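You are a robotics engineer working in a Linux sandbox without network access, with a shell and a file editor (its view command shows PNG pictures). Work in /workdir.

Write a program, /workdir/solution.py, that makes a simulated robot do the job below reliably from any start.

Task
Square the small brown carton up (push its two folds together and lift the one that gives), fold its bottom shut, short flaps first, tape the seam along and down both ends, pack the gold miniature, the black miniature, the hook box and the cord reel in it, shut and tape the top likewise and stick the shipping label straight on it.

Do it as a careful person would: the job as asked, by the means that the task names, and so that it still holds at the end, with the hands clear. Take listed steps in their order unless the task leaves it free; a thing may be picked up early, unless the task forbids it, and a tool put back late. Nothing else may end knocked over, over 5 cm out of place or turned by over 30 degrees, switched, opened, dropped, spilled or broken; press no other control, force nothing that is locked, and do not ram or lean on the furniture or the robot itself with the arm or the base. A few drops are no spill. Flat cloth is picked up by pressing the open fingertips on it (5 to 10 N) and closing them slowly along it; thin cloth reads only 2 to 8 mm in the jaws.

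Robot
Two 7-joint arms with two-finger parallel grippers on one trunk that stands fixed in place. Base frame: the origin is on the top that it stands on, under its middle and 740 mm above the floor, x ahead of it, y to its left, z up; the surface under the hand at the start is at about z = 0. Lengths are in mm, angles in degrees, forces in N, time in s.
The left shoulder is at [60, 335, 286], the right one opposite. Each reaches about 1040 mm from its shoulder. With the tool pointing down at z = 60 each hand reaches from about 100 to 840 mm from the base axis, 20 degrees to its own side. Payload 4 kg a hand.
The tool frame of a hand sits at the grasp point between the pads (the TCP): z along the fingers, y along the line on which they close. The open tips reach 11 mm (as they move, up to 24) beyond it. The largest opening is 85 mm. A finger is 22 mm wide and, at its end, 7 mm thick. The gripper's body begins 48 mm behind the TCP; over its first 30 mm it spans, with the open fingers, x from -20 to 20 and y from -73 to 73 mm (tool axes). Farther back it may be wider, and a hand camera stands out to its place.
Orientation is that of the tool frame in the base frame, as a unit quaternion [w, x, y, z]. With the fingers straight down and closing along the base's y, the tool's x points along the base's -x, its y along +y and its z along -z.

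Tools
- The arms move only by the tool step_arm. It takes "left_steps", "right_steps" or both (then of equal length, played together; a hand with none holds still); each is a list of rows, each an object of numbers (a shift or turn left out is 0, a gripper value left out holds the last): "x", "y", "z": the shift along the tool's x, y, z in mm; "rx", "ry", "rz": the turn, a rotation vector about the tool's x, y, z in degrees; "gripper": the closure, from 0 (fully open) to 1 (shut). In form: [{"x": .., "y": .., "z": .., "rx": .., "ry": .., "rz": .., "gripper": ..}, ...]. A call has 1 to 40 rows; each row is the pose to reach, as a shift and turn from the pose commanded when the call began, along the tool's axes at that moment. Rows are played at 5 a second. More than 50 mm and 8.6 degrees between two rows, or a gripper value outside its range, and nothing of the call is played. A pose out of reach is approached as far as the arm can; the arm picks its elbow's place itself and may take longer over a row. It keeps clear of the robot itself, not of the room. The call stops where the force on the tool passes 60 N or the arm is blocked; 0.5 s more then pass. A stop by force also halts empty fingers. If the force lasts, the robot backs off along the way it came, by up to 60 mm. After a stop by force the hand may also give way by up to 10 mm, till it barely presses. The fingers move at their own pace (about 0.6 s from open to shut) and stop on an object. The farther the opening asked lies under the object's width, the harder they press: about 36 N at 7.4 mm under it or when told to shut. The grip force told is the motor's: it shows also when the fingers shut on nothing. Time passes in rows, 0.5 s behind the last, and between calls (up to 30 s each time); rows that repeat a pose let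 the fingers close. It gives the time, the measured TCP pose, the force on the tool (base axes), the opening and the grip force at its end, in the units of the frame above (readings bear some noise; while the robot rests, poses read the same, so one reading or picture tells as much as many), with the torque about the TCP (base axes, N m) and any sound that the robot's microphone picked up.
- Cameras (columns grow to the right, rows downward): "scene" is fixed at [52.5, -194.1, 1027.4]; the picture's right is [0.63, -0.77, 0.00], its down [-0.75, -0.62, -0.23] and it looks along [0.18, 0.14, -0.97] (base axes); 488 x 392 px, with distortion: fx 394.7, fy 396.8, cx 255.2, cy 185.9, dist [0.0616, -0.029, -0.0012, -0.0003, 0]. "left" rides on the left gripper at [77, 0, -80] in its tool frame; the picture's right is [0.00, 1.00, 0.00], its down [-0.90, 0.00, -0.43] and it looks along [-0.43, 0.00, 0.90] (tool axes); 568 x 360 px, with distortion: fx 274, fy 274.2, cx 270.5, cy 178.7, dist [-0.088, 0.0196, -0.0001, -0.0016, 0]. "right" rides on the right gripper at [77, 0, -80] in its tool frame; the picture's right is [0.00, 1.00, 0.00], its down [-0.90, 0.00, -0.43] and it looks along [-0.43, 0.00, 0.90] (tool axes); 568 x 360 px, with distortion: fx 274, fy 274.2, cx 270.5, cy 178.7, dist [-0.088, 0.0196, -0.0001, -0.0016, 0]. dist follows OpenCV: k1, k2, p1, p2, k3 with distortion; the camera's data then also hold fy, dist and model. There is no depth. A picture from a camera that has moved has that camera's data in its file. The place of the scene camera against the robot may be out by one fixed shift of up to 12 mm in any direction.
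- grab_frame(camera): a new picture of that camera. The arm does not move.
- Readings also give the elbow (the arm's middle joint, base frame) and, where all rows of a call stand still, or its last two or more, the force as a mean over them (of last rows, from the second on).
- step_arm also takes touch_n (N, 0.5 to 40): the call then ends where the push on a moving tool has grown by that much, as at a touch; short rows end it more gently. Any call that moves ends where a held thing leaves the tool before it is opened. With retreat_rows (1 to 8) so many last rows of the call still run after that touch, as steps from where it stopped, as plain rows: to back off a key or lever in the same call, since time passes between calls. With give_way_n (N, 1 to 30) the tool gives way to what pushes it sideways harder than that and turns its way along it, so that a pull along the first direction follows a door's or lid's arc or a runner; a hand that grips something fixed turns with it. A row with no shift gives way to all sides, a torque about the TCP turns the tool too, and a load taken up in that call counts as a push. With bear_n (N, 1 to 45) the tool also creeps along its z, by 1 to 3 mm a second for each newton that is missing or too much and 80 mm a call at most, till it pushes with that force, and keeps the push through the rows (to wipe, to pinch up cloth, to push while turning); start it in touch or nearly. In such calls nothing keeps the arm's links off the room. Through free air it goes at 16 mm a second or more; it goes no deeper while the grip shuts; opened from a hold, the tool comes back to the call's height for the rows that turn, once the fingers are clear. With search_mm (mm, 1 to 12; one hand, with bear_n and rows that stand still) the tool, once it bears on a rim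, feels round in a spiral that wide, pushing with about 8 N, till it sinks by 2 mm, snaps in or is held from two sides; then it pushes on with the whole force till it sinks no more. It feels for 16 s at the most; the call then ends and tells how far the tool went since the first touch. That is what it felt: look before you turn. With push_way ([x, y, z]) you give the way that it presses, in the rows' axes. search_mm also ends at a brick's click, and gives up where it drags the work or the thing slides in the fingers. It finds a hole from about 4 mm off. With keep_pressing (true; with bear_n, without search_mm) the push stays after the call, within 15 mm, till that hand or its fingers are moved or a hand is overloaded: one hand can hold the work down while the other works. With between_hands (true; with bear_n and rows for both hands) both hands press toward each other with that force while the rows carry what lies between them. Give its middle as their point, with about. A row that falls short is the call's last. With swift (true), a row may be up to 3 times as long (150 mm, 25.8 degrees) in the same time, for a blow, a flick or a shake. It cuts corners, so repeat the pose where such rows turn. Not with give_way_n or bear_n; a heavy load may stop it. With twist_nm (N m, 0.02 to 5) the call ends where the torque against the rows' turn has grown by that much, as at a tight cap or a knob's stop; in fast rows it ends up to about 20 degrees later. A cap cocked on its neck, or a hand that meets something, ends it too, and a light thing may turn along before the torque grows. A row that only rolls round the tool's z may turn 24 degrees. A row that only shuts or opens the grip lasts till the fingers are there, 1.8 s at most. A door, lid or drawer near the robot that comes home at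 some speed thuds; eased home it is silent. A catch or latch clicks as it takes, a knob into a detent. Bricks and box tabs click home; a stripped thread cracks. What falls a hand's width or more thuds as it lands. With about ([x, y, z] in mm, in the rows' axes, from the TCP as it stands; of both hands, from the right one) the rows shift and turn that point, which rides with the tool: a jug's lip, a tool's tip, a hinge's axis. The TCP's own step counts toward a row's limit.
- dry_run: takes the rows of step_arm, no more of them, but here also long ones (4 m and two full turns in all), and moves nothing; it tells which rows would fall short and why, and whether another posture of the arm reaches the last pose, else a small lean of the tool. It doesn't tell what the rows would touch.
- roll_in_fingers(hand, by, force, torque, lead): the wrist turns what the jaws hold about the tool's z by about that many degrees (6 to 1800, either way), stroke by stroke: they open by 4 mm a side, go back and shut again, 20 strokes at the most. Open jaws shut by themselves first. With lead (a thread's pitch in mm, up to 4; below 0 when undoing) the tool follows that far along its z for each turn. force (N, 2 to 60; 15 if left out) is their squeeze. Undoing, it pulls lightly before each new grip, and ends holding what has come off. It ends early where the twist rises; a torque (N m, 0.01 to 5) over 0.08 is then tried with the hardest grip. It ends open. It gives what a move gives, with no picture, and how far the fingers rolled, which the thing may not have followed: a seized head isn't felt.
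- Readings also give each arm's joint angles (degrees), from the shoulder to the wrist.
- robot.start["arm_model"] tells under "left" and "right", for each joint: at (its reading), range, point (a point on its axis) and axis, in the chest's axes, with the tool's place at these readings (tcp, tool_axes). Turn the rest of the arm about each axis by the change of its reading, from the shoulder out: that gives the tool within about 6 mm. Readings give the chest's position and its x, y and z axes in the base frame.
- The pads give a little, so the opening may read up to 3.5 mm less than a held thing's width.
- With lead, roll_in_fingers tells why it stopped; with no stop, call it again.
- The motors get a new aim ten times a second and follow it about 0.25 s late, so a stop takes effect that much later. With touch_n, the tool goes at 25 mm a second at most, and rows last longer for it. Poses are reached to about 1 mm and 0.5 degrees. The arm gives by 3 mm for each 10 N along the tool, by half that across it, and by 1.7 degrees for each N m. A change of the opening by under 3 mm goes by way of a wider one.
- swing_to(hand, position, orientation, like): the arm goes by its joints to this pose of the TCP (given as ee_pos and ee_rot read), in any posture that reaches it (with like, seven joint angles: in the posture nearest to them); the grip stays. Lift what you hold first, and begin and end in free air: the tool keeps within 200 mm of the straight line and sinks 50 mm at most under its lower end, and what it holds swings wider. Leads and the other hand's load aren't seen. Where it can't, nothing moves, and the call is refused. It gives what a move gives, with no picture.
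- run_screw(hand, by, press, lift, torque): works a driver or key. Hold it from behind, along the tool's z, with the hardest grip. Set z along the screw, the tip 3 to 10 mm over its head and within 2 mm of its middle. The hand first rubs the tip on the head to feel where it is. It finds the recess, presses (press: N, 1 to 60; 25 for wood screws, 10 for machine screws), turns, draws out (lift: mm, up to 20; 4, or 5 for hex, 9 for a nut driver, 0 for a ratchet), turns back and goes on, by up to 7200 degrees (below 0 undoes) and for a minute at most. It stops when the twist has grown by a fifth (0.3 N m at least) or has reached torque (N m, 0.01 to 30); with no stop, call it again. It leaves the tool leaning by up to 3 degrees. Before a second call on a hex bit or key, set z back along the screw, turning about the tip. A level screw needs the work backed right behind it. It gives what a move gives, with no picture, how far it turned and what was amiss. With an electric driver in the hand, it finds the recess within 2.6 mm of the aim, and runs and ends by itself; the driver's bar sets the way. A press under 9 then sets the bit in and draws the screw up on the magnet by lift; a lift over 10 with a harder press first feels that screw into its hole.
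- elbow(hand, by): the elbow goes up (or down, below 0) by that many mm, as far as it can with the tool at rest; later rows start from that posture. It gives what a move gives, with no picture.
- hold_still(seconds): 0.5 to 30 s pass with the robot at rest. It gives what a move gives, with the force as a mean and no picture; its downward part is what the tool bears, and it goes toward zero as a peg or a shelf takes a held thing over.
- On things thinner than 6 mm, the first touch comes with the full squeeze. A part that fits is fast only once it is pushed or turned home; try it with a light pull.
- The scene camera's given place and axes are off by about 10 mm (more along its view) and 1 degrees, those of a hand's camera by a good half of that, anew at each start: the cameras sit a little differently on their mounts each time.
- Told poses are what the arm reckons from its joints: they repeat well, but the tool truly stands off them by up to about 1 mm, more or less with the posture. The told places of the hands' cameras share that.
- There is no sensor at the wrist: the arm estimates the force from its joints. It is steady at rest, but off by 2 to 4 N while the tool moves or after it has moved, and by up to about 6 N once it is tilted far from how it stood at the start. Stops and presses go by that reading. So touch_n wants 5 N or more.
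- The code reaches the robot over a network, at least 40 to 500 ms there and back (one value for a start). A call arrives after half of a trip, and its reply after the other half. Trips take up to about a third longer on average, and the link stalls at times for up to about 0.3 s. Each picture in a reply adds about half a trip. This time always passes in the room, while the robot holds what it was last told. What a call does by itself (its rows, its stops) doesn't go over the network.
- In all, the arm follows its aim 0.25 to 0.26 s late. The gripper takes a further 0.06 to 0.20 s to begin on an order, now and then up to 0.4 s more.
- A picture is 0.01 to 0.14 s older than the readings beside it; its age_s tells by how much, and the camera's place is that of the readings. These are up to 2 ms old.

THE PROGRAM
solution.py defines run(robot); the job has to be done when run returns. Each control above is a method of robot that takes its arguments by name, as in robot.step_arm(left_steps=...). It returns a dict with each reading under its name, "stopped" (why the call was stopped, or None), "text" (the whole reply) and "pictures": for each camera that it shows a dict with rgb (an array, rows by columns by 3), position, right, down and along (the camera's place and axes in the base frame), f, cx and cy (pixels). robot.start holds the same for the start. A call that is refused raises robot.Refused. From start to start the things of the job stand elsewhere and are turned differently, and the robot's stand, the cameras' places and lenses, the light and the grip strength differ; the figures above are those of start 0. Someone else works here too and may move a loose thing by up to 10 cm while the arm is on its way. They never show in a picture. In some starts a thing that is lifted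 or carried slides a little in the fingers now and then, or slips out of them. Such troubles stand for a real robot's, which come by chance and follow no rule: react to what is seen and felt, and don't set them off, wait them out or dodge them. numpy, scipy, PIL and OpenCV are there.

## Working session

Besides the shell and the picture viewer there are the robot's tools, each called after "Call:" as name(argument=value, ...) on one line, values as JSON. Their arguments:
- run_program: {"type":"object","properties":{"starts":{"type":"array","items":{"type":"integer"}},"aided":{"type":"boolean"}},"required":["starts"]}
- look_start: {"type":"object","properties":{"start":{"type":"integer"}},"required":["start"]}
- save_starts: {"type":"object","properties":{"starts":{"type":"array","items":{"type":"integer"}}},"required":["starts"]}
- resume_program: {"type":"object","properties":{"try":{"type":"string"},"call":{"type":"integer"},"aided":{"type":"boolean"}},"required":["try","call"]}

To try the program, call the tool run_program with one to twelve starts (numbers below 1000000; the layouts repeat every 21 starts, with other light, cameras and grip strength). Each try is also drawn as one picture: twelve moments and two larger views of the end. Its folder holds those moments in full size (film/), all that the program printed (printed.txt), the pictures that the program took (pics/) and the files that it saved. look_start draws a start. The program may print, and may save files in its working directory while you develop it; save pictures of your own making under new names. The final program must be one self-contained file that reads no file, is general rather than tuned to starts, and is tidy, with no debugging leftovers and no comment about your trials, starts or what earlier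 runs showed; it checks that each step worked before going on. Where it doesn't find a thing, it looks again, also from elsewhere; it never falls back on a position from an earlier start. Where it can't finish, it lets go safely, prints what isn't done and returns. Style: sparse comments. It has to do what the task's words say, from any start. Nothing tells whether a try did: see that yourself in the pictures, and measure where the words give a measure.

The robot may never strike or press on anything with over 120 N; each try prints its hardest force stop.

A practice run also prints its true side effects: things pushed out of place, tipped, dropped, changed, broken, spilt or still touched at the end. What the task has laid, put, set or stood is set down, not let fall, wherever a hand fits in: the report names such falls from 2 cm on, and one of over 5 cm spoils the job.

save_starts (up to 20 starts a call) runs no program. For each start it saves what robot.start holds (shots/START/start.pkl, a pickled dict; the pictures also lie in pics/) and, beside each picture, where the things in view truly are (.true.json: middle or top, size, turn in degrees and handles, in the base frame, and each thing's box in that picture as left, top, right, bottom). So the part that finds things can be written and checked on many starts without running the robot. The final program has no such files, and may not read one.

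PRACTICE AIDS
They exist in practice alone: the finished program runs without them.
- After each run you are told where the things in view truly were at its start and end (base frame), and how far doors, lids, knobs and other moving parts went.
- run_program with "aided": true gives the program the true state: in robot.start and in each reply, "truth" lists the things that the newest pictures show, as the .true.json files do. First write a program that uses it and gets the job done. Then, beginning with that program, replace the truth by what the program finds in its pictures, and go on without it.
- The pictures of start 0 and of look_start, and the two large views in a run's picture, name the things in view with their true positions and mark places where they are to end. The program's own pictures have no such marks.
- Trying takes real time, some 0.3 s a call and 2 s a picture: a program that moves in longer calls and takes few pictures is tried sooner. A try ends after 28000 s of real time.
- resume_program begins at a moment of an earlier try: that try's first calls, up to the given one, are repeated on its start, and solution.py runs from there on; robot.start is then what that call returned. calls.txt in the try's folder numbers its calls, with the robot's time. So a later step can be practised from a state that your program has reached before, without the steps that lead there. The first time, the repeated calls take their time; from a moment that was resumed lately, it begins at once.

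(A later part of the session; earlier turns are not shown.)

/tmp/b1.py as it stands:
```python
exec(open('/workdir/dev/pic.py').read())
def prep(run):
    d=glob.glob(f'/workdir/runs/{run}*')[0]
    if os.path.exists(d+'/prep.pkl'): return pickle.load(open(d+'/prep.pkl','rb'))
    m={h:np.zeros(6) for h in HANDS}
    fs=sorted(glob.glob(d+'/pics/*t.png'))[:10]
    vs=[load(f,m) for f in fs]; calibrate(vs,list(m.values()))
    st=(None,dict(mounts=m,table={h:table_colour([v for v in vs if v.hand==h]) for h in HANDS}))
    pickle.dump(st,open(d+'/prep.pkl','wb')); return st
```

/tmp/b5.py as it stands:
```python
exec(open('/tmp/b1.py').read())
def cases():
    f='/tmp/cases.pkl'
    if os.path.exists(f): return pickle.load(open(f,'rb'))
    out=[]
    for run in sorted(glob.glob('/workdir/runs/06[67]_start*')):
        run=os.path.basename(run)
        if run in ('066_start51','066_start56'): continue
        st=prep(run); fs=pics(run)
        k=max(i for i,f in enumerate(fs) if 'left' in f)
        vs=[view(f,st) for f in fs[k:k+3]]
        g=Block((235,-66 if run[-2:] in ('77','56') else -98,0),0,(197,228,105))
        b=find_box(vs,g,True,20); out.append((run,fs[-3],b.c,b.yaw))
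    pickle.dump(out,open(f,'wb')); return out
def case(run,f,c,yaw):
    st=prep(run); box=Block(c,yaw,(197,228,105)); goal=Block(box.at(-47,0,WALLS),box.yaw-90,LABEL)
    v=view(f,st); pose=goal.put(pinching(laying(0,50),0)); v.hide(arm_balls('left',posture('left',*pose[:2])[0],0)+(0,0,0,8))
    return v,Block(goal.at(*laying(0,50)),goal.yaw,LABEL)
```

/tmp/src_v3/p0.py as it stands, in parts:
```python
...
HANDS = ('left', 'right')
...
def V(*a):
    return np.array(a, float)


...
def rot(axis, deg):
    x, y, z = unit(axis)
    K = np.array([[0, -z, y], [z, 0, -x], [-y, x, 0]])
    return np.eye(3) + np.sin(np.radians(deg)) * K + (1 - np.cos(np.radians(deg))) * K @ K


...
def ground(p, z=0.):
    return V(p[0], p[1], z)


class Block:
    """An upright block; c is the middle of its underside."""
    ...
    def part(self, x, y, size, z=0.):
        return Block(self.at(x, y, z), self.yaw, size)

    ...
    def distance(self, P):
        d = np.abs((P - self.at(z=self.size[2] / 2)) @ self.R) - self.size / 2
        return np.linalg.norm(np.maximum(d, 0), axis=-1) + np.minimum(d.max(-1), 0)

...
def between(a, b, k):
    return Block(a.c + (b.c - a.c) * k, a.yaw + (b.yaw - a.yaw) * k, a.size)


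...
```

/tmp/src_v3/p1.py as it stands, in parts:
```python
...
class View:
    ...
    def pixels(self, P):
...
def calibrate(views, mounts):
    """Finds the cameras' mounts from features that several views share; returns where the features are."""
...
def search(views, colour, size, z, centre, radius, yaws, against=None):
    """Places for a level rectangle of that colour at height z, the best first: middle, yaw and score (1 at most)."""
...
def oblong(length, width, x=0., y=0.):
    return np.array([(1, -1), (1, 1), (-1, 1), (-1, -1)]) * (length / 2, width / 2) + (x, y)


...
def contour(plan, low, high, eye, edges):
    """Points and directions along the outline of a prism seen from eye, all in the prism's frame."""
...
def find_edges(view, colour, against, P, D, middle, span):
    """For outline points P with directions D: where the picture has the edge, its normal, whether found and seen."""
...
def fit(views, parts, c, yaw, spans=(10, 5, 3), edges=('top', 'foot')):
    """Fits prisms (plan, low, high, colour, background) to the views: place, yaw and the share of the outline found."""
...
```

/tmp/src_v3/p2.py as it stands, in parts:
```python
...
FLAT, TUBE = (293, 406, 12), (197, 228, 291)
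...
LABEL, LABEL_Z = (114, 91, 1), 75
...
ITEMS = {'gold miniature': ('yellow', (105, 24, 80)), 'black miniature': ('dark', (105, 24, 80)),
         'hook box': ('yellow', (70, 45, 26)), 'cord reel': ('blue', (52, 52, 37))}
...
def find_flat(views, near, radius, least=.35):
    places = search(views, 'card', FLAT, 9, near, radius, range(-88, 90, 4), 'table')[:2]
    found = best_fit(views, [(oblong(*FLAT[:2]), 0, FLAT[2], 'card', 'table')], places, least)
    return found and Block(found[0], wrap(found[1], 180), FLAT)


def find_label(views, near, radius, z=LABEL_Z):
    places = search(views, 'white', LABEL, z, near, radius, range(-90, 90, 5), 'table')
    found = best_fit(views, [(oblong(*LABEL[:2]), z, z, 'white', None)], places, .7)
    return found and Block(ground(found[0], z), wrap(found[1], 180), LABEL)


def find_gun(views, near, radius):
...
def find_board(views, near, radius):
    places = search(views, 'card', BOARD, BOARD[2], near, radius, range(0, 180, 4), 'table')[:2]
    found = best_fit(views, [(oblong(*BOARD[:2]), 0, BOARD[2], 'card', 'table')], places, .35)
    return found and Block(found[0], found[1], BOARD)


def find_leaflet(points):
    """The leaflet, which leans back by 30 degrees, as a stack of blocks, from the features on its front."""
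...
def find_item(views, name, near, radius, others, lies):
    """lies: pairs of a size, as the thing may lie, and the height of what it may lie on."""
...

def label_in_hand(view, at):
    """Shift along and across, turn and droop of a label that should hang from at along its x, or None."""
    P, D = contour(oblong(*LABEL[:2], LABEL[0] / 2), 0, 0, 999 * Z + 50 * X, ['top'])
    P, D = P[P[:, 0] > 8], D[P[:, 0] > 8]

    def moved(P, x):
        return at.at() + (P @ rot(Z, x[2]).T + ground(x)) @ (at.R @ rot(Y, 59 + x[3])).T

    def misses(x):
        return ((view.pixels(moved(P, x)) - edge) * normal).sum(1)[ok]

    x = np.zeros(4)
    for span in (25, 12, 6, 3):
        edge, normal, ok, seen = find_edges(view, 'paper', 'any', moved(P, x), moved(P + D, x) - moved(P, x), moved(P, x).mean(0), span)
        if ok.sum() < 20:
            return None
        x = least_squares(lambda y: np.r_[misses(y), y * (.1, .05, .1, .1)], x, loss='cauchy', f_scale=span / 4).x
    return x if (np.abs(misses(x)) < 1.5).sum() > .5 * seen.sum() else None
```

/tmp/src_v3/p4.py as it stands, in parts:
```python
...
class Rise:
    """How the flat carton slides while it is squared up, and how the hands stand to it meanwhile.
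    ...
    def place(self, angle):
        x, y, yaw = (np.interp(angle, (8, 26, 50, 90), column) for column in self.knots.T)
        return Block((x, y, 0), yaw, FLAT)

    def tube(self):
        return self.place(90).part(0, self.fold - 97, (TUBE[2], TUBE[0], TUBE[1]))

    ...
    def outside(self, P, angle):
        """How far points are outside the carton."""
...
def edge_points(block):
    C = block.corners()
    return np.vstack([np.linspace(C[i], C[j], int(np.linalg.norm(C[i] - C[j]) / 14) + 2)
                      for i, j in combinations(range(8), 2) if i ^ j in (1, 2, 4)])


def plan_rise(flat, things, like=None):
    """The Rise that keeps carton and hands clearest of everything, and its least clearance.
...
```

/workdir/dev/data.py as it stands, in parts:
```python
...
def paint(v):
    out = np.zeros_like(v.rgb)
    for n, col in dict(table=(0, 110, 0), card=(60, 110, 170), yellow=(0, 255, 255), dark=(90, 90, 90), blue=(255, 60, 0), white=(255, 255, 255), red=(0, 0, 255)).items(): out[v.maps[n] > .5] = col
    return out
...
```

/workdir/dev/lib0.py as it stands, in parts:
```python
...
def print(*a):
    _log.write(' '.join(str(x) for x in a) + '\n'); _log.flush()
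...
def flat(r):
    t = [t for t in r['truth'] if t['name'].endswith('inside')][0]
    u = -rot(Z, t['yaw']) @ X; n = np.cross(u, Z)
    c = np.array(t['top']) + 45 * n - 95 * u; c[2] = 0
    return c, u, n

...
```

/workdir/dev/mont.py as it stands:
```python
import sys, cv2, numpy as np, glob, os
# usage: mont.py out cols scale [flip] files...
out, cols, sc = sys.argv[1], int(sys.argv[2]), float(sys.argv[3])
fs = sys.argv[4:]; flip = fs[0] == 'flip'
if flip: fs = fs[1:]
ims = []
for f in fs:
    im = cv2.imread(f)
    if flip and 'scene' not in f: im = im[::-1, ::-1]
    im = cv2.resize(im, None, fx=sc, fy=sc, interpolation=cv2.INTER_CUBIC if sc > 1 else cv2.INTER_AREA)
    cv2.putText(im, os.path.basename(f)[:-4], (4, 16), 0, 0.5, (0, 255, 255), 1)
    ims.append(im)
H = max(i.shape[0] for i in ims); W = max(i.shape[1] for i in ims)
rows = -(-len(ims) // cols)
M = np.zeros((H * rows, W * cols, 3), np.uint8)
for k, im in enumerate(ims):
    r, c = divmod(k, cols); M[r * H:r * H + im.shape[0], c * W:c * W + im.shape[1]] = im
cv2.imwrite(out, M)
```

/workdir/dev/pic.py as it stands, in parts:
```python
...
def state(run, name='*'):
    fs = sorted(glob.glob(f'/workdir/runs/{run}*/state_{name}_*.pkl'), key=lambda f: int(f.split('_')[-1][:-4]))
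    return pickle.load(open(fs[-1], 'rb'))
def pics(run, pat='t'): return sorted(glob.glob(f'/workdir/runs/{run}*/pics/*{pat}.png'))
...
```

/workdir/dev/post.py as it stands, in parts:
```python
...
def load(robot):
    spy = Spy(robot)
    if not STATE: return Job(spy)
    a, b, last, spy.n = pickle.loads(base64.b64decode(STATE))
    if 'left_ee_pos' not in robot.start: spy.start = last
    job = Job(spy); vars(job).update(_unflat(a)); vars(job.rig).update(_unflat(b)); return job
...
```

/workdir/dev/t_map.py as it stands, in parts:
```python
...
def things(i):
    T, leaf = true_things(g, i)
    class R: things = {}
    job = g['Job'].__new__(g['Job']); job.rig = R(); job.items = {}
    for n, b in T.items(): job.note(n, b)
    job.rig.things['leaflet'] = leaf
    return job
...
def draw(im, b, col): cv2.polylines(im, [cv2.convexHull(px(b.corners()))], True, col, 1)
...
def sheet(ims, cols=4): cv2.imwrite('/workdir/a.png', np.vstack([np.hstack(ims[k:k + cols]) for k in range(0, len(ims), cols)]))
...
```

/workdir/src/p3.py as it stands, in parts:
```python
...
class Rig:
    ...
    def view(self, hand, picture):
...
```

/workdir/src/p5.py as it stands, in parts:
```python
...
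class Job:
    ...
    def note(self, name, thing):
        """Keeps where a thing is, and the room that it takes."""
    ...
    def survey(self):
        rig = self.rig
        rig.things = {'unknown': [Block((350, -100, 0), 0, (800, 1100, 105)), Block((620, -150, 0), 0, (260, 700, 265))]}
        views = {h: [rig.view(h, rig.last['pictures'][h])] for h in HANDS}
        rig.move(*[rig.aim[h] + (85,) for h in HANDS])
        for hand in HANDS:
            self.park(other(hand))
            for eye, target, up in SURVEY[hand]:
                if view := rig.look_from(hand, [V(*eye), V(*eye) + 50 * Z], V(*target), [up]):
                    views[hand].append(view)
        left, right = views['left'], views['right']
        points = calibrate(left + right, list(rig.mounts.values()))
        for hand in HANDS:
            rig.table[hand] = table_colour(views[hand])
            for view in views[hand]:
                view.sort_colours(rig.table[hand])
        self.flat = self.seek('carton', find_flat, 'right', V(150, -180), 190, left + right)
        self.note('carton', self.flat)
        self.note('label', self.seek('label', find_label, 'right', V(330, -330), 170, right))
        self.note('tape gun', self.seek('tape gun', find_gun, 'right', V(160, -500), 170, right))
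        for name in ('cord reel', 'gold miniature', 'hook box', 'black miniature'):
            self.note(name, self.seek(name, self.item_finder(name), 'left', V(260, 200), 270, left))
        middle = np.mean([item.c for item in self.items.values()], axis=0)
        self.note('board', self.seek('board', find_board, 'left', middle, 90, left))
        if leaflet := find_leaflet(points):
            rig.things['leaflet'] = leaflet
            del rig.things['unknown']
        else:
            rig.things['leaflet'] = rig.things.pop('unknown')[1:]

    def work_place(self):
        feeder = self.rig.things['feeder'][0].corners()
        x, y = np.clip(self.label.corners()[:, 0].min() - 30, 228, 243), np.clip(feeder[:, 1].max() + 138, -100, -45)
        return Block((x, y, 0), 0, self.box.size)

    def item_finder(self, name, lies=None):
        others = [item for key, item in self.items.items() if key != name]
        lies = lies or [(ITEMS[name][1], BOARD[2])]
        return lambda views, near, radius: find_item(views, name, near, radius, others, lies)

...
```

View /workdir/m0.png

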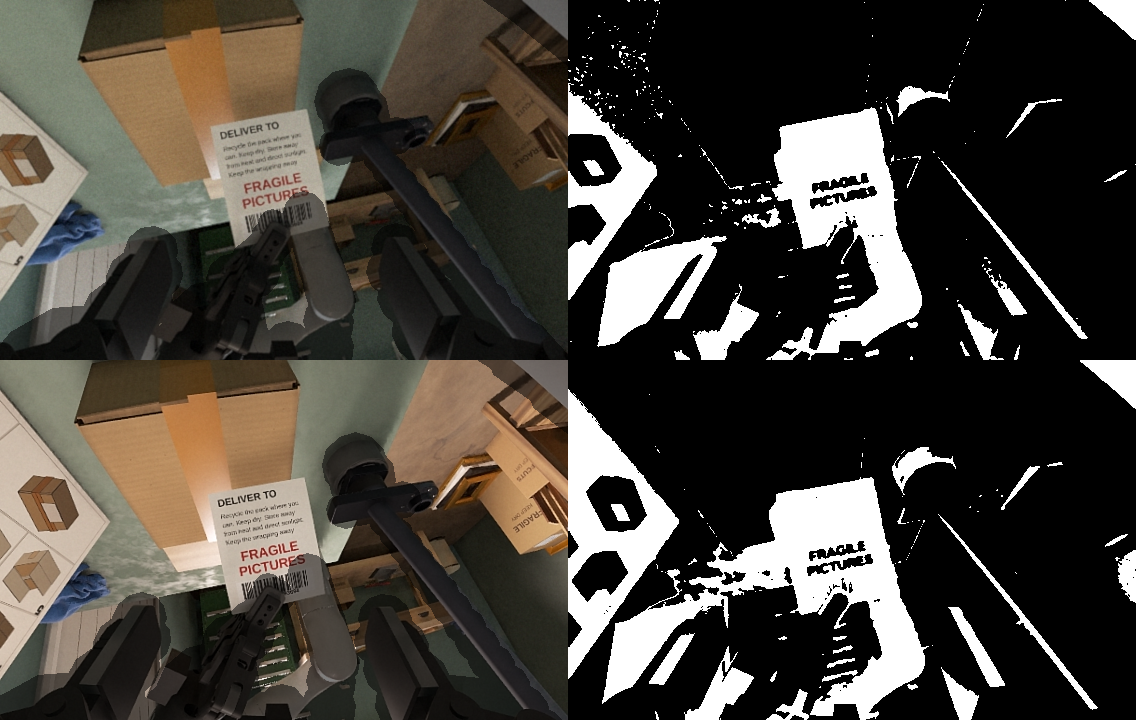

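```bash
cd /workdir; python3 - <<'E'
s=open('src/p2.py').read()
old=s[s.index("def label_in_hand"):]
new='''def label_in_hand(view, at):
    """Shift along and across, turn and droop of a label that should hang from at along its x, or None."""
    P, D = contour(oblong(*LABEL[:2], LABEL[0] / 2), 0, 0, 999 * Z + 50 * X, ['top'])
    P, D = P[P[:, 0] > 8], D[P[:, 0] > 8]

    def moved(P, x):
        return at.at() + (P @ rot(Z, x[2]).T + ground(x)) @ (at.R @ rot(Y, 54 + x[3])).T

    def misses(x):
        return ((view.pixels(moved(P, x)) - edge) * normal).sum(1)[ok]

    # Glare on the tape looks like paper, so several guesses are tried.
    fits = []
    for first, shift, turn in product((25, 10), (0, -8, 8), (0, -9, 9)):
        x = V(0, shift, turn, 0)
        for span in (first, 8, 5, 3):
            Q = moved(P, x)
            edge, normal, ok, seen = find_edges(view, 'paper', 'any', Q, moved(P + D, x) - Q, Q.mean(0), span)
            x = least_squares(lambda y: np.r_[misses(y), y * (.1, .05, .1, .1)], x, loss='cauchy', f_scale=span / 4).x
        fits.append(((np.abs(misses(x)) < 1).sum() / max(seen.sum(), 40), x))
    share, x = max(fits, key=lambda f: f[0])
    return x if share > .6 else None
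'''
s=s.replace(old,new)
open('src/p2.py','w').write(s)
E
cat > /tmp/b6.py <<'E'
exec(open('/tmp/b5.py').read())
src=open('/workdir/src/p2.py').read(); exec(src[src.index('def label_in_hand'):].replace("return x if share > .6 else None","return x, share, max([f[0] for f in fits if abs(f[1][2]-x[2])>1.5]+[0])"))
for cs in cases():
    v,at=case(*cs); r=np.random.default_rng(0); t=time.time()
    xs=[label_in_hand(v,Block(at.c+r.normal(0,1.5 if k<3 else 7,3)*(1,1,1 if k<3 else .3),at.yaw,LABEL)) for k in range(6)]
    print(cs[0],[(round(float(x[2]),1),round(float(s),2),round(float(s2),2)) for x,s,s2 in xs],xs[0][0],round((time.time()-t)/6,1))
E
python3 /tmp/b6.py
```

```text
066_start42 [(-0.3, 0.95, 0.0), (-0.3, 0.95, 0.76), (-0.4, 0.95, 0.0), (-0.3, 0.95, 0.78), (-0.4, 0.97, 0.75), (-0.3, 0.95, 0.36)] [-4.6  1.8 -0.3  1.5] 0.4
066_start43 [(0.5, 0.99, 0.78), (0.5, 0.99, 0.0), (0.4, 0.93, 0.0), (0.5, 1.0, 0.31), (0.5, 0.96, 0.64), (0.5, 1.0, 0.0)] [-4.5 -0.4  0.5  0.9] 0.4
066_start45 [(0.1, 0.9, 0.61), (0.1, 0.9, 0.61), (0.0, 0.84, 0.59), (0.1, 0.9, 0.57), (0.0, 0.9, 0.59), (0.1, 0.9, 0.57)] [-5.  -0.9  0.1  0.8] 0.5
066_start46 [(-0.2, 0.82, 0.55), (-0.2, 0.82, 0.55), (-0.3, 0.77, 0.57), (-0.1, 0.83, 0.55), (-0.2, 0.8, 0.58), (-0.1, 0.83, 0.66)] [-2.6  0.1 -0.2  1.8] 0.5
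066_start49 [(0.3, 0.95, 0.51), (0.3, 0.95, 0.0), (0.2, 0.91, 0.57), (0.4, 0.95, 0.54), (0.2, 0.95, 0.66), (0.3, 0.95, 0.3)] [-4.3 -0.4  0.3  1.4] 0.4
066_start52 [(-0.0, 0.93, 0.0), (0.0, 0.94, 0.0), (-0.1, 0.86, 0.0), (0.0, 0.96, 0.5), (-0.0, 0.88, 0.56), (0.0, 0.97, 0.5)] [-4.7  0.8 -0.   0. ] 0.5
066_start53 [(-0.5, 0.99, 0.25), (-0.5, 0.99, 0.0), (-0.5, 0.96, 0.54), (-0.5, 0.99, 0.49), (-0.5, 0.99, 0.47), (-0.5, 1.0, 0.0)] [-2.7 -0.5 -0.5  1.8] 0.4
066_start55 [(-0.5, 0.92, 0.2), (-0.5, 0.92, 0.3), (-0.6, 0.86, 0.57), (-0.5, 0.94, 0.57), (-0.6, 0.88, 0.57), (-0.5, 0.94, 0.58)] [-2.9  1.1 -0.5  1.2] 0.4
066_start58 [(0.0, 0.94, 0.58), (0.0, 0.94, 0.55), (-0.1, 0.9, 0.57), (0.0, 0.94, 0.31), (-0.0, 0.94, 0.61), (0.0, 0.94, 0.58)] [-4.1  1.3  0.   1.4] 0.4
066_start59 [(0.2, 0.87, 0.54), (0.2, 0.87, 0.55), (0.1, 0.78, 0.55), (0.1, 0.88, 0.54), (0.1, 0.84, 0.64), (0.2, 0.88, 0.53)] [-3.8 -1.6  0.2  1.2] 0.5
067_start62 [(0.0, 0.96, 0.0), (0.0, 0.96, 0.0), (-0.0, 0.88, 0.0), (0.1, 0.94, 0.2), (0.0, 0.9, 0.53), (0.0, 0.94, 0.42)] [-2.3  0.2  0.   1. ] 0.5
067_start63 [(0.7, 0.89, 0.52), (0.7, 0.89, 0.53), (0.7, 0.83, 0.58), (0.6, 0.89, 0.55), (0.7, 0.87, 0.51), (0.7, 0.89, 0.54)] [-1.6  0.3  0.7  1.3] 0.6
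067_start65 [(-0.6, 0.96, 0.29), (-0.6, 0.96, 0.29), (-0.6, 0.91, 0.59), (-0.6, 0.96, 0.55), (-0.6, 0.94, 0.24), (-0.6, 0.96, 0.5)] [-4.6  0.5 -0.6  1.3] 0.5
067_start68 [(0.5, 0.87, 0.53), (0.5, 0.87, 0.0), (0.4, 0.81, 0.45), (0.6, 0.93, 0.54), (0.5, 0.84, 0.51), (0.6, 0.91, 0.57)] [-2.8 -0.1  0.5 -0.2] 0.5
067_start69 [(0.0, 0.88, 0.48), (0.0, 0.91, 0.0), (-0.1, 0.82, 0.22), (-0.0, 0.96, 0.44), (0.0, 0.85, 0.48), (0.0, 0.96, 0.46)] [-3.1 -1.2  0.   0.9] 0.5
067_start71 [(0.6, 0.86, 0.55), (0.6, 0.86, 0.55), (0.6, 0.82, 0.55), (0.6, 0.89, 0.56), (0.6, 0.85, 0.59), (0.7, 0.89, 0.58)] [-4.8  0.   0.6  0.7] 0.6
067_start72 [(-0.0, 0.93, 0.54), (-0.0, 0.93, 0.5), (-0.1, 0.84, 0.51), (-0.1, 0.93, 0.66), (-0.0, 0.91, 0.54), (-0.0, 0.93, 0.57)] [-2.7 -0.3 -0.   0.9] 0.5
067_start75 [(-1.2, 0.85, 0.54), (-1.2, 0.88, 0.58), (-1.3, 0.79, 0.55), (-1.1, 0.89, 0.57), (-1.2, 0.83, 0.68), (-1.1, 0.89, 0.6)] [-2.8  1.8 -1.2  1.4] 0.5
067_start77 [(-0.1, 0.94, 0.0), (-0.1, 0.94, 0.53), (-0.1, 0.92, 0.53), (-0.1, 0.94, 0.57), (-0.1, 0.94, 0.46), (-0.0, 0.94, 0.61)] [-2.5 -0.7 -0.1  1.6] 0.5
067_start78 [(-0.2, 0.96, 0.69), (-0.2, 0.97, 0.25), (-0.2, 0.88, 0.49), (-0.1, 0.99, 0.58), (-0.2, 0.93, 0.55), (-0.1, 0.99, 0.54)] [-3.4 -0.1 -0.2  0.7] 0.4
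067_start81 [(-0.0, 0.96, 0.54), (0.0, 0.96, 0.47), (-0.1, 0.9, 0.55), (0.0, 0.96, 0.57), (-0.0, 0.9, 0.61), (0.0, 0.96, 0.58)] [-2.5  0.1 -0.   0.8] 0.5
067_start82 [(-0.1, 0.99, 0.49), (-0.1, 0.99, 0.49), (-0.2, 0.93, 0.0), (-0.1, 1.0, 0.57), (-0.2, 0.96, 0.57), (-0.1, 1.0, 0.58)] [-2.6  1.2 -0.1  1.1] 0.6
```

```bash
cd /workdir; sed -i 's/return x if share > .6 else None/return x if share > .7 else None/' src/p2.py; cat > /tmp/b7.py <<'E'
exec(open('/tmp/b5.py').read())
cs=cases()[11]; v,at=case(*cs)
for f in pics(cs[0])[-6:]: print(label_in_hand(view(f,prep(cs[0])),at))
run='067_start77'; st=prep(run); fs=pics(run)
for f in fs:
    v=view(f,st)
    if v.hand=='left':
        b=find_board([v],V(219,187,0),40); print(v.name, b and (b.c,round(b.yaw,1)))
E
python3 /tmp/b7.py; python3 dev/mont.py m0.png 4 0.65 runs/067_start77/film/*.png
```

```text
None
None
None
[-2.3  0.5  0.7  0.8]
None
None
000_left (array([220.3, 186.4,   0. ]), 86.1)
007_left (array([218.7, 187.6,   0. ]), 85.1)
009_left (array([229.3, 186.7,   0. ]), 85.1)
014_left (array([219.8, 187.4,   0. ]), 85.2)
016_left (array([219.4, 187.5,   0. ]), 85.2)
044_left (array([212.1, 189.8,   0. ]), 96.6)
051_left (array([221.6, 187.8,   0. ]), 85.4)
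060_left (array([231.3, 185.8,   0. ]), 85.1)
107_left (array([225.6, 206.7,   0. ]), 79.1)
197_left (array([225.2, 206.7,   0. ]), 79.2)
240_left (array([225.5, 206.7,   0. ]), 79.1)
247_left (array([226.4, 206.3,   0. ]), 79.1)
271_left (array([225.6, 206.7,   0. ]), 79.1)
273_left (array([223.7, 207.4,   0. ]), 79.0)
275_left (array([225.3, 206.8,   0. ]), 79.1)
317_left (array([225.9, 206.6,   0. ]), 79.0)
319_left (array([225.8, 207.2,   0. ]), 79.1)
337_left (array([225.3, 206.7,   0. ]), 79.0)
419_left (array([225.2, 206.7,   0. ]), 79.1)
```

View /workdir/m0.png

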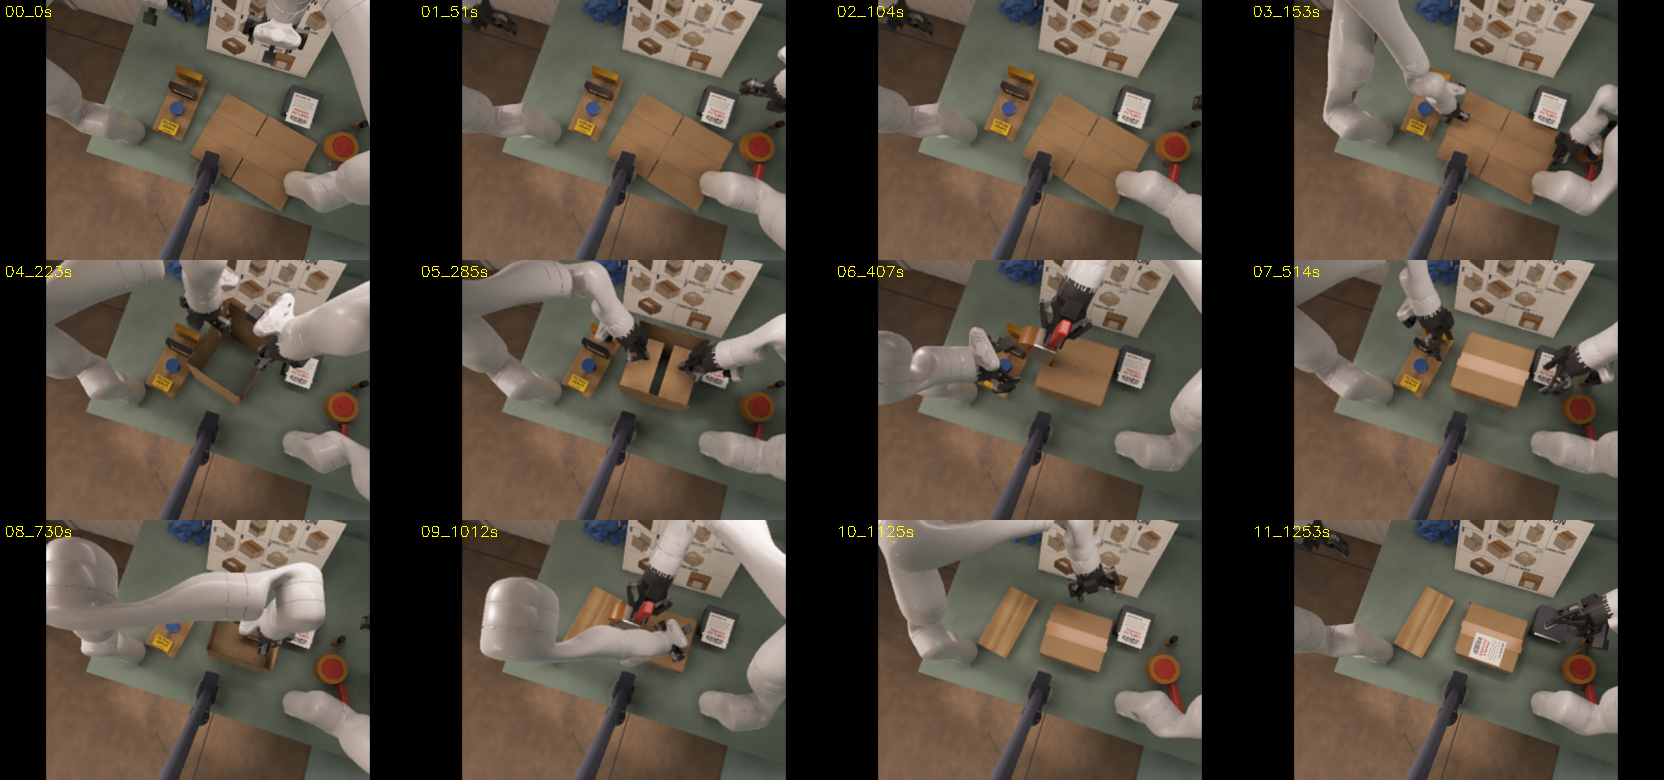

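```bash
cd /workdir; cat dev/sim2.py | head -80; ls runs | grep -E 'start(14|35|56|77)$'; sed -n 28,110p runs/067_start77/calls.txt | awk '{printf "%s:%s:%s ", $1,$2,substr($4,1,2)}'
```

```text
"""sim2.py starts... : solution.py (dev build) on the kinematic stand-in, with true places instead of pictures."""
import sys, os, time; sys.path.insert(0, '/workdir/dev')
from sim import *
from lay import carton
src = open('/workdir/solution.py').read(); os.makedirs(f'/tmp/s{sys.argv[1]}', exist_ok=True); os.chdir(f'/tmp/s{sys.argv[1]}')
from scene import true_things
VERBOSE = len(sys.argv) == 2 and not os.environ.get('Q')
for i in map(int, sys.argv[1:]):
    g = {'SIM': True}; exec(src, g); f = Fake(i, VERBOSE); B = g['Block']; V = g['V']; Rig, Job = g['Rig'], g['Job']
    T, leaf = true_things(g, i)
    if os.environ.get('LAST'): g['LAST'] = int(os.environ['LAST'])
    class Pic:
        def sort_colours(s, t): pass
    Rig.view = lambda *a: Pic(); Rig.look = lambda *a: Pic()
    g['calibrate'] = g['table_colour'] = lambda *a: 0
    g['find_flat'] = lambda *a: job[0].flat or T['carton']; g['find_label'] = lambda *a: T['label']; g['find_gun'] = lambda *a: job[0].gun or T['tape gun']
    g['find_board'] = lambda *a: T['board']; g['find_item'] = lambda v, n, *a: T[n]; g['find_leaflet'] = lambda p: leaf
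    g['find_box'] = lambda v, guess, *a: guess; g['hub_in_hand'] = g['label_in_hand'] = lambda *a: np.zeros(4); g['tape_on_end'] = lambda *a: 1
    name = lambda k=2: sys._getframe(k).f_code.co_name
    give, move, grip, width = Rig.give, Rig.move, Rig.grip, Rig.width
    Rig.give = lambda s, h, *p: give(s, h, *p) if name() in ('move', '_show') else V(0, (9 if s.aim[h][0][1] > -150 else -9) if p else 5 * g['SIDE'][h], 0) + V(3, 0, 0) * (h == 'left')
    def mv(s, left=None, right=None, **k):
        if name() == 'lift_fold' and k.get('touch_n') in (6, 8):
            p, R = s.aim['left']; move(s, (p - V(0, 0, 9) if k['touch_n'] == 6 else p - 14 * k['within'].R[:, 1], R)); return False
        return move(s, left, right, **k)
    Rig.move = mv
    Rig.grip = lambda s, h, w: (grip(s, h, 22 if w == 0 else w + 9 * (w + 9 in (24, 45, 52, 70))), width(s, h))[1]
    Rig.width = lambda s, h: max(width(s, h), 2)
    if os.environ.get('SKIP'):
        def stand(s): s.box = B((0, 0, 0), 0, g['TUBE']); s.box = s.work_place(); s.note('carton', s.box); s.locate(False)
        Job.square_up = lambda s: 0; Job.bring0 = Job.bring; Job.bring = lambda s: stand(s) if s.box is None else s.bring0()
    check = f.check; fixed = {k: f.obs[k] for k in ('table', 'rwall', 'bwall', 'cabinet')}; job = []
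    init = Job.__init__
    def init2(s, r): init(s, r); job.append(s)
    Job.__init__ = init2
    def chk(hands):
        rig = job[0].rig; f.obs = dict(fixed); f.carton = None
        f.obs['mast'] = lambda P: np.minimum(g['BRACKET'].distance(P), (np.linalg.norm(P[:, None] - g['MAST'][:, :3], axis=2) - g['MAST'][:, 3]).min(1))
        for n, bl in rig.things.items():
            if n == 'carton':
                if f.tag.endswith('*'): f.obs[n] = bl[0].distance
            elif not (n == 'tape gun' and 'gun' in f.tag or n in ('label', 'feeder') and 'label' in f.tag or n in g['ITEMS'] and ('pack' in f.tag or 'pick' in f.tag) or n == 'board' and ('pack' in f.tag or 'pick' in f.tag)):
                f.obs[n] = lambda P, bl=bl: np.min([b.distance(P) for b in bl], 0)
        f.load = {h: x for h, x in rig.load.items() if len(x)}; check(hands)
    f.check = chk; t = time.time(); g['run'](f)
    W = {}
    for (tg, k), v in f.worst.items():
        if v < (4 if '.q' in k else 6) and k != 'arms camera/knuckle': key = tg.split(':')[0] + '*' * tg.endswith('*'), k; W[key] = min(W.get(key, (99,)), (v, tg.split(':')[-1]))
    print(i, f'{f.t:.0f}s cpu {time.time()-t:.0f}', *[l.strip()[11:] for l in open('log.txt') if '= plan_rise' in l][-1:], *[f'{t}{v[1]}:{k}={v[0]:.0f}' for (t, k), v in W.items()])
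044_start14
063_start14
066_start56
067_start77
28:104.5:sw 29:107.1:sw 30:109.8:sw 31:112.4:sw 32:113.7:st 33:114.0:gr 34:114.6:gr 35:116.7:st 36:119.0:st 37:121.9:st 38:124.7:sw 39:125.1:gr 40:127.3:sw 41:127.8:gr 42:132.9:sw 43:136.5:sw 44:140.0:sw 45:141.9:st 46:142.3:gr 47:142.8:gr 48:144.9:st 49:146.8:st 50:149.1:st 51:150.6:st 52:153.4:st 53:156.0:st 54:158.1:st 55:166.2:st 56:172.0:st 57:173.5:st 58:175.8:st 59:179.7:st 60:183.5:st 61:185.4:st 62:186.8:st 63:193.8:st 64:195.4:st 65:201.8:st 66:204.1:st 67:205.6:st 68:207.1:st 69:208.9:st 70:212.8:sw 71:214.4:sw 72:223.1:sw 73:228.8:sw 74:230.7:st 75:234.1:st 76:236.7:st 77:244.1:st 78:246.0:st 79:247.5:st 80:252.0:sw 81:257.1:sw 82:258.9:st 83:259.3:gr 84:266.1:sw 85:267.9:sw 86:269.8:st 87:270.1:gr 88:273.3:sw 89:275.5:sw 90:277.8:st 91:279.7:st 92:285.3:st 93:288.0:st 94:291.0:sw 95:292.8:sw 96:294.7:st 97:299.0:st 98:300.8:st 99:303.4:sw 100:305.2:st 101:310.9:st 102:313.2:st 103:316.1:st 104:321.5:st 105:325.8:st 106:327.9:st 107:329.6:sw 108:331.7:st 109:332.1:gr 110:336.5:sw 
```

```bash
cd /workdir; cat > /tmp/c1.py <<'E'
exec(open('/tmp/b1.py').read())
run='067_start77'; st=prep(run); fs=pics(run); vs=[view(f,st) for f in fs if int(os.path.basename(f)[:3])<62]
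print([v.name for v in vs])
L=[v for v in vs if v.hand=='left'][:5]; R=[v for v in vs if v.hand=='right'][:6]
class Rb: start=state('066_start42','0')[2]
job=Job(Rb); rig=job.rig
job.flat=find_flat(L+R,V(150,-180),190); job.note('carton',job.flat)
job.note('label',find_label(R,V(330,-330),170)); job.note('tape gun',find_gun(R,V(160,-500),170))
for n in ('cord reel','gold miniature','hook box','black miniature'): job.note(n,job.item_finder(n)(L,V(260,200),270))
job.note('board',find_board(L,V(219,187,0),90))
m={h:np.zeros(6) for h in HANDS}; pts=calibrate([load(f,m) for f in fs[:11]],list(m.values())); rig.things['leaflet']=find_leaflet(pts)
print({k:(t[0].c,round(t[0].yaw)) for k,t in rig.things.items()})
rise,room=plan_rise(job.flat,rig.things); print(rise.knots,room)
f2=find_flat([v for v in vs if v.name[:3] in('051','053')] or vs[-4:-2],rise.place(0).c,120); print(f2.c,f2.yaw)
now,left=plan_rise(f2,rig.things,rise); print(now.knots,left)
P=edge_points(rig.things['board'][0])
print([(a,round(now.outside(P,a).min())) for a in Rise.SWEEP])
standing=now.tube().part(0,0,(TUBE[1],TUBE[0],TUBE[2])); print(standing.distance(P).min(), standing.c, standing.yaw)
job.box=Block(now.tube().c,now.tube().yaw+90,TUBE); g=job.work_place(); print(g.c,[round(between(job.box,g,k).distance(P).min()) for k in np.linspace(0,1,6)])
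pickle.dump(({k:[(b.c,b.yaw,b.size) for b in t] for k,t in rig.things.items()},(f2.c,f2.yaw),(job.flat.c,job.flat.yaw)),open('/tmp/c1.pkl','wb'))
E
python3 /tmp/c1.py; grep -n "board\|plan_rise" runs/063_start14/log.txt | cut -c1-220 | head
```

```text
['000_left', '000_right', '007_left', '009_left', '014_left', '016_left', '020_right', '024_right', '030_right', '032_right', '036_right', '044_left', '045_right', '051_left', '054_right', '060_left', '061_right']
{'carton': (array([ 133.2, -141.3,    0. ]), -14), 'feeder': (array([ 349.6, -266.3,    0. ]), -3), 'label': (array([ 319.6, -265. ,   75. ]), -3), 'tape gun': (array([ 238. , -447.5,    0. ]), 0), 'cord reel': (array([196.1, 189.1,  11. ]), 0), 'gold miniature': (array([330. , 177.7,  11. ]), 86), 'hook box': (array([116.6, 196.2,  11. ]), 85), 'black miniature': (array([264.8, 183.5,  11. ]), 85), 'board': (array([219.4, 187.5,   0. ]), 85), 'leaflet': (array([567.1, -34. ,   0. ]), -1)}
[[ 140.7 -125.7   -8.5]
 [ 200.8  -70.   -29.7]
 [ 225.8  -20.6  -31.2]
 [ 246.8 -114.3  -14.8]] 2.991039698259982
[ 146.6 -124.4    0. ] -9.252527188538963
[[ 146.6 -124.4   -9.3]
 [ 199.4  -70.6  -29.8]
 [ 225.8  -21.   -31.2]
 [ 247.1 -114.4  -14.7]] 2.515649551317111
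[(np.int64(0), 39), (np.int64(10), 32), (np.int64(12), 37), (np.int64(14), 42), (np.int64(16), 45), (np.int64(18), 46), (np.int64(20), 47), (np.int64(22), 46), (np.int64(24), 45), (np.int64(26), 44), (np.int64(30), 43), (np.int64(34), 39), (np.int64(38), 36), (np.int64(42), 28), (np.int64(46), 20), (np.int64(50), 11), (np.int64(56), 12), (np.int64(63), 12), (np.int64(70), 13), (np.int64(77), 13), (np.int64(84), 10), (np.int64(110), 7), (np.int64(129), 7)]
12.78080298756615 [274.  -11.8   0. ] -14.712322621682333
[230.6 -67.9   0. ] [13, 4, 6, 15, 36, 67]
1:T W=2 black miniature[264,183,51]/-95/0 carton leaflet[570,-52,133]/-90/0 cord reel[195,189,30]/-95/0 gold miniature[329,177,51]/-95/0 hook box[117,196,24]/-95/0 in[114,-38,99]/-104 label feeder[346,-267,38]/-93/0 orde
47:note board [218. 186.4 0.] 85.3 [130. 270. 11.]
49:= plan_rise [141.5 -127.1 -8.8] [248.1 -115.4 -14.3] 2.8
67:= plan_rise [140.5 -131.9 -9.5] [251.2 -114.8 -13.6] 2.9
```

```bash
cd /workdir; python3 - <<'E'
import cv2,glob,numpy as np
fs=[f for f in sorted(glob.glob('runs/067_start69/pics/*right.png'))]
a=cv2.imread(sorted(glob.glob('runs/067_start63/pics/436_right.png'))[0])[:, 340:]
b=cv2.imread(sorted(glob.glob('runs/067_start63/pics/434_right.png'))[0])[:, 340:]
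cv2.imwrite('m1.png',cv2.resize(np.hstack([a,b]),None,fx=2.4,fy=2.4,interpolation=cv2.INTER_CUBIC))
E
for s in 62 65 68 69 71 75 78 81 82 72 77 63; do ls runs/067_start$s/pics/*t.png | tail -1; done > /tmp/l.txt; python3 dev/mont.py m0.png 3 0.75 $(cat /tmp/l.txt)
```

```text
(no output)
```

View /workdir/m1.png

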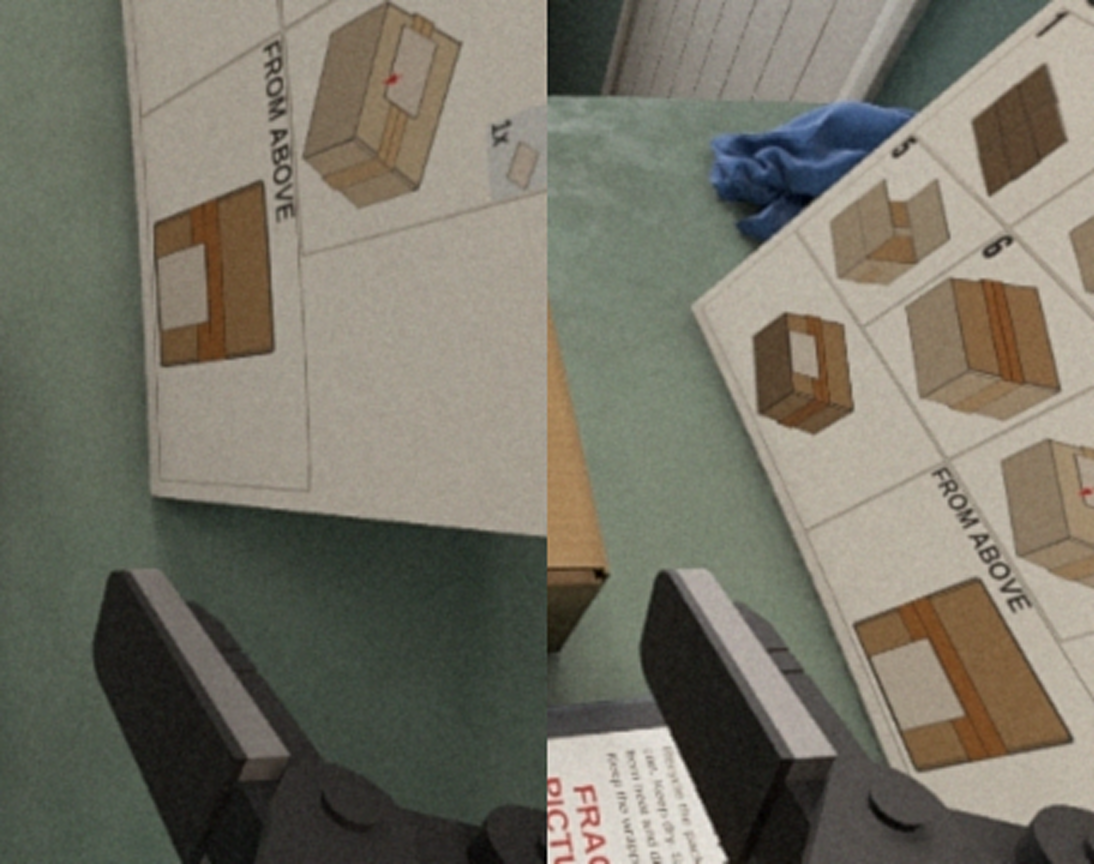

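View /workdir/m0.png

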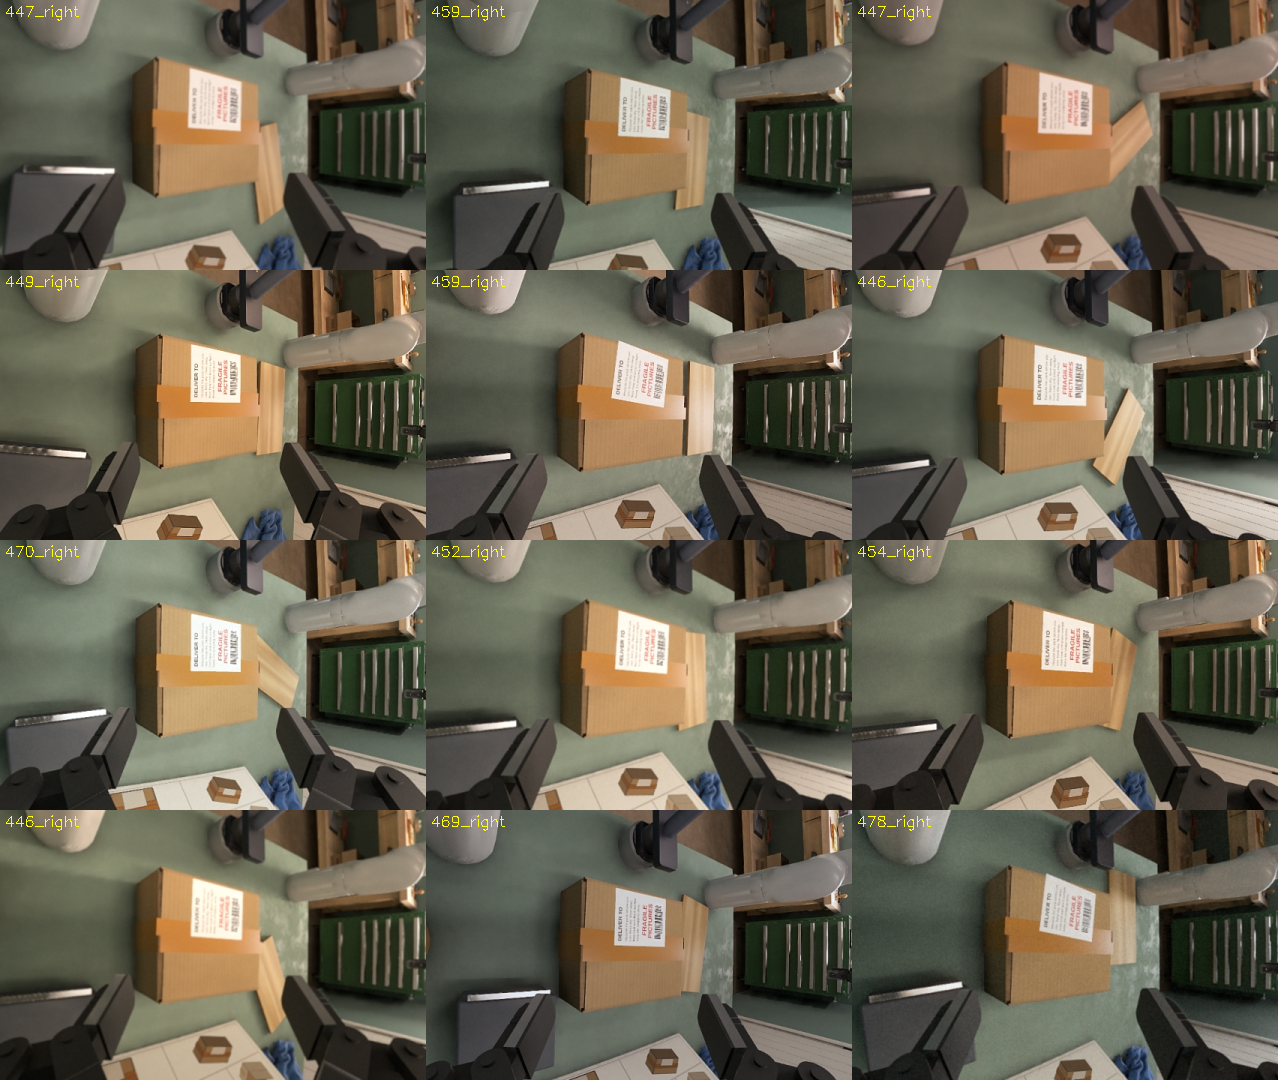

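```bash
cd /workdir; cat > /tmp/c2.py <<'E'
exec(open('/tmp/b1.py').read())
ims=[]
for s,name,near in ((81,'hook box',V(363,166,0)),(63,'hook box',V(257,192,0)),(71,'gold miniature',V(143,219,0))):
    run=f'067_start{s}'; st=prep(run); fs=pics(run); last=None
    for f in fs:
        k=int(os.path.basename(f)[:3])
        if 'left' in f and (k<20 or 190<k<310):
            v=view(f,st); b=find_item([v],name,near,110,[],[(ITEMS[name][1],11)])
            print(s,v.name,b and (b.c[:2],round(b.yaw%180)),end='; ')
    print()
E
python3 /tmp/c2.py; grep -c . runs/067_start81/calls.txt; sed -n 235,275p runs/067_start81/calls.txt | awk '{printf "%s:%s:%s ", $1,$2,substr($4,1,2)}'
```

```text
81 000_left (array([363.8, 167. ]), 93); 81 007_left (array([362.3, 165.5]), 93); 81 010_left (array([363.3, 165.5]), 93); 81 015_left (array([363.5, 165.6]), 94); 81 017_left (array([363.9, 168.2]), 92); 81 199_left (array([365., 165.]), 92); 81 243_left (array([363.8, 164.8]), 93); 81 282_left (array([361.7, 164.4]), 93); 81 290_left (array([339.6, 184.4]), 95); 81 292_left (array([339.7, 184.5]), 95); 81 294_left (array([337.1, 182.9]), 95); 81 309_left None; 
63 000_left (array([256.2, 190.3]), 89); 63 007_left (array([255.6, 190. ]), 89); 63 009_left (array([255.8, 190.5]), 89); 63 014_left (array([255.5, 190.3]), 89); 63 016_left (array([255.5, 191.7]), 90); 63 211_left None; 63 254_left None; 63 307_left (array([237.4, 166.3]), 85); 63 309_left (array([237.2, 167.2]), 85); 
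71 000_left None; 71 006_left (array([141.4, 219.6]), 89); 71 008_left (array([141.6, 219.3]), 89); 71 013_left None; 71 015_left (array([141. , 218.8]), 89); 71 198_left None; 71 242_left None; 71 260_left (array([141.5, 219. ]), 89); 71 262_left (array([141.7, 219.2]), 89); 71 296_left None; 
401
235:621.8:st 236:624.0:st 237:626.7:sw 238:628.8:sw 239:632.6:sw 240:632.7:gr 241:634.4:st 242:636.4:st 243:637.6:st 244:638.8:st 245:640.0:st 246:641.6:st 247:643.3:sw 248:643.4:gr 249:645.6:sw 250:645.7:gr 251:649.8:sw 252:649.9:gr 253:651.6:st 254:653.7:st 255:655.8:st 256:657.4:st 257:660.7:sw 258:663.1:sw 259:665.5:st 260:667.7:st 261:669.1:st 262:671.6:st 263:674.7:sw 264:676.7:sw 265:678.1:st 266:678.2:gr 267:679.9:st 268:682.1:st 269:683.6:st 270:685.2:st 271:687.9:sw 272:689.3:sw 273:691.5:st 274:693.7:st 275:695.1:st 
```

```bash
cd /workdir; cat > /tmp/c3.py <<'E'
exec(open('/tmp/b1.py').read())
run='067_start71'; st=prep(run); fs=[f for f in pics(run) if 240<int(os.path.basename(f)[:3])<285]; ims=[]
name='gold miniature'
for f in fs:
    v=view(f,st); 
    pl=search([v],'yellow',ITEMS[name][1],91,V(142,219,0),12,range(0,180,6))
    print(v.name,v.tool[0],[(p[0][:2],p[1],round(float(p[2]),2)) for p in pl],[round(fit([v],[(oblong(105,24),11,91,'yellow',None)],p[0],p[1])[2],2) for p in pl])
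    ims+=[draw(v,edge_points(Block((142,219,11),89,ITEMS[name][1]))),paint(v)]
sheet(ims[4:12],2,.8)
E
python3 /tmp/c3.py
```

```text
242_left [377.1  68.8 323.1] [(array([142., 207.]), 0, 0.0)] [0.0]
247_right [ 378.5 -269.2  324.3] [(array([130., 219.]), 102, -0.0)] [0.0]
252_right [141.9 218.5 203.5] [(array([142., 213.]), 90, 0.6)] [np.float64(0.72)]
260_left [207.7 254.2 297. ] [(array([145., 219.]), 90, 0.63)] [np.float64(1.0)]
262_left [255.7 170.6 284.6] [(array([145., 219.]), 90, 0.14)] [np.float64(0.71)]
267_right [142.2 218.5 203.5] [(array([142., 213.]), 90, 0.62)] [np.float64(0.68)]
281_right [206.9 217.3 202.8] [] []
```

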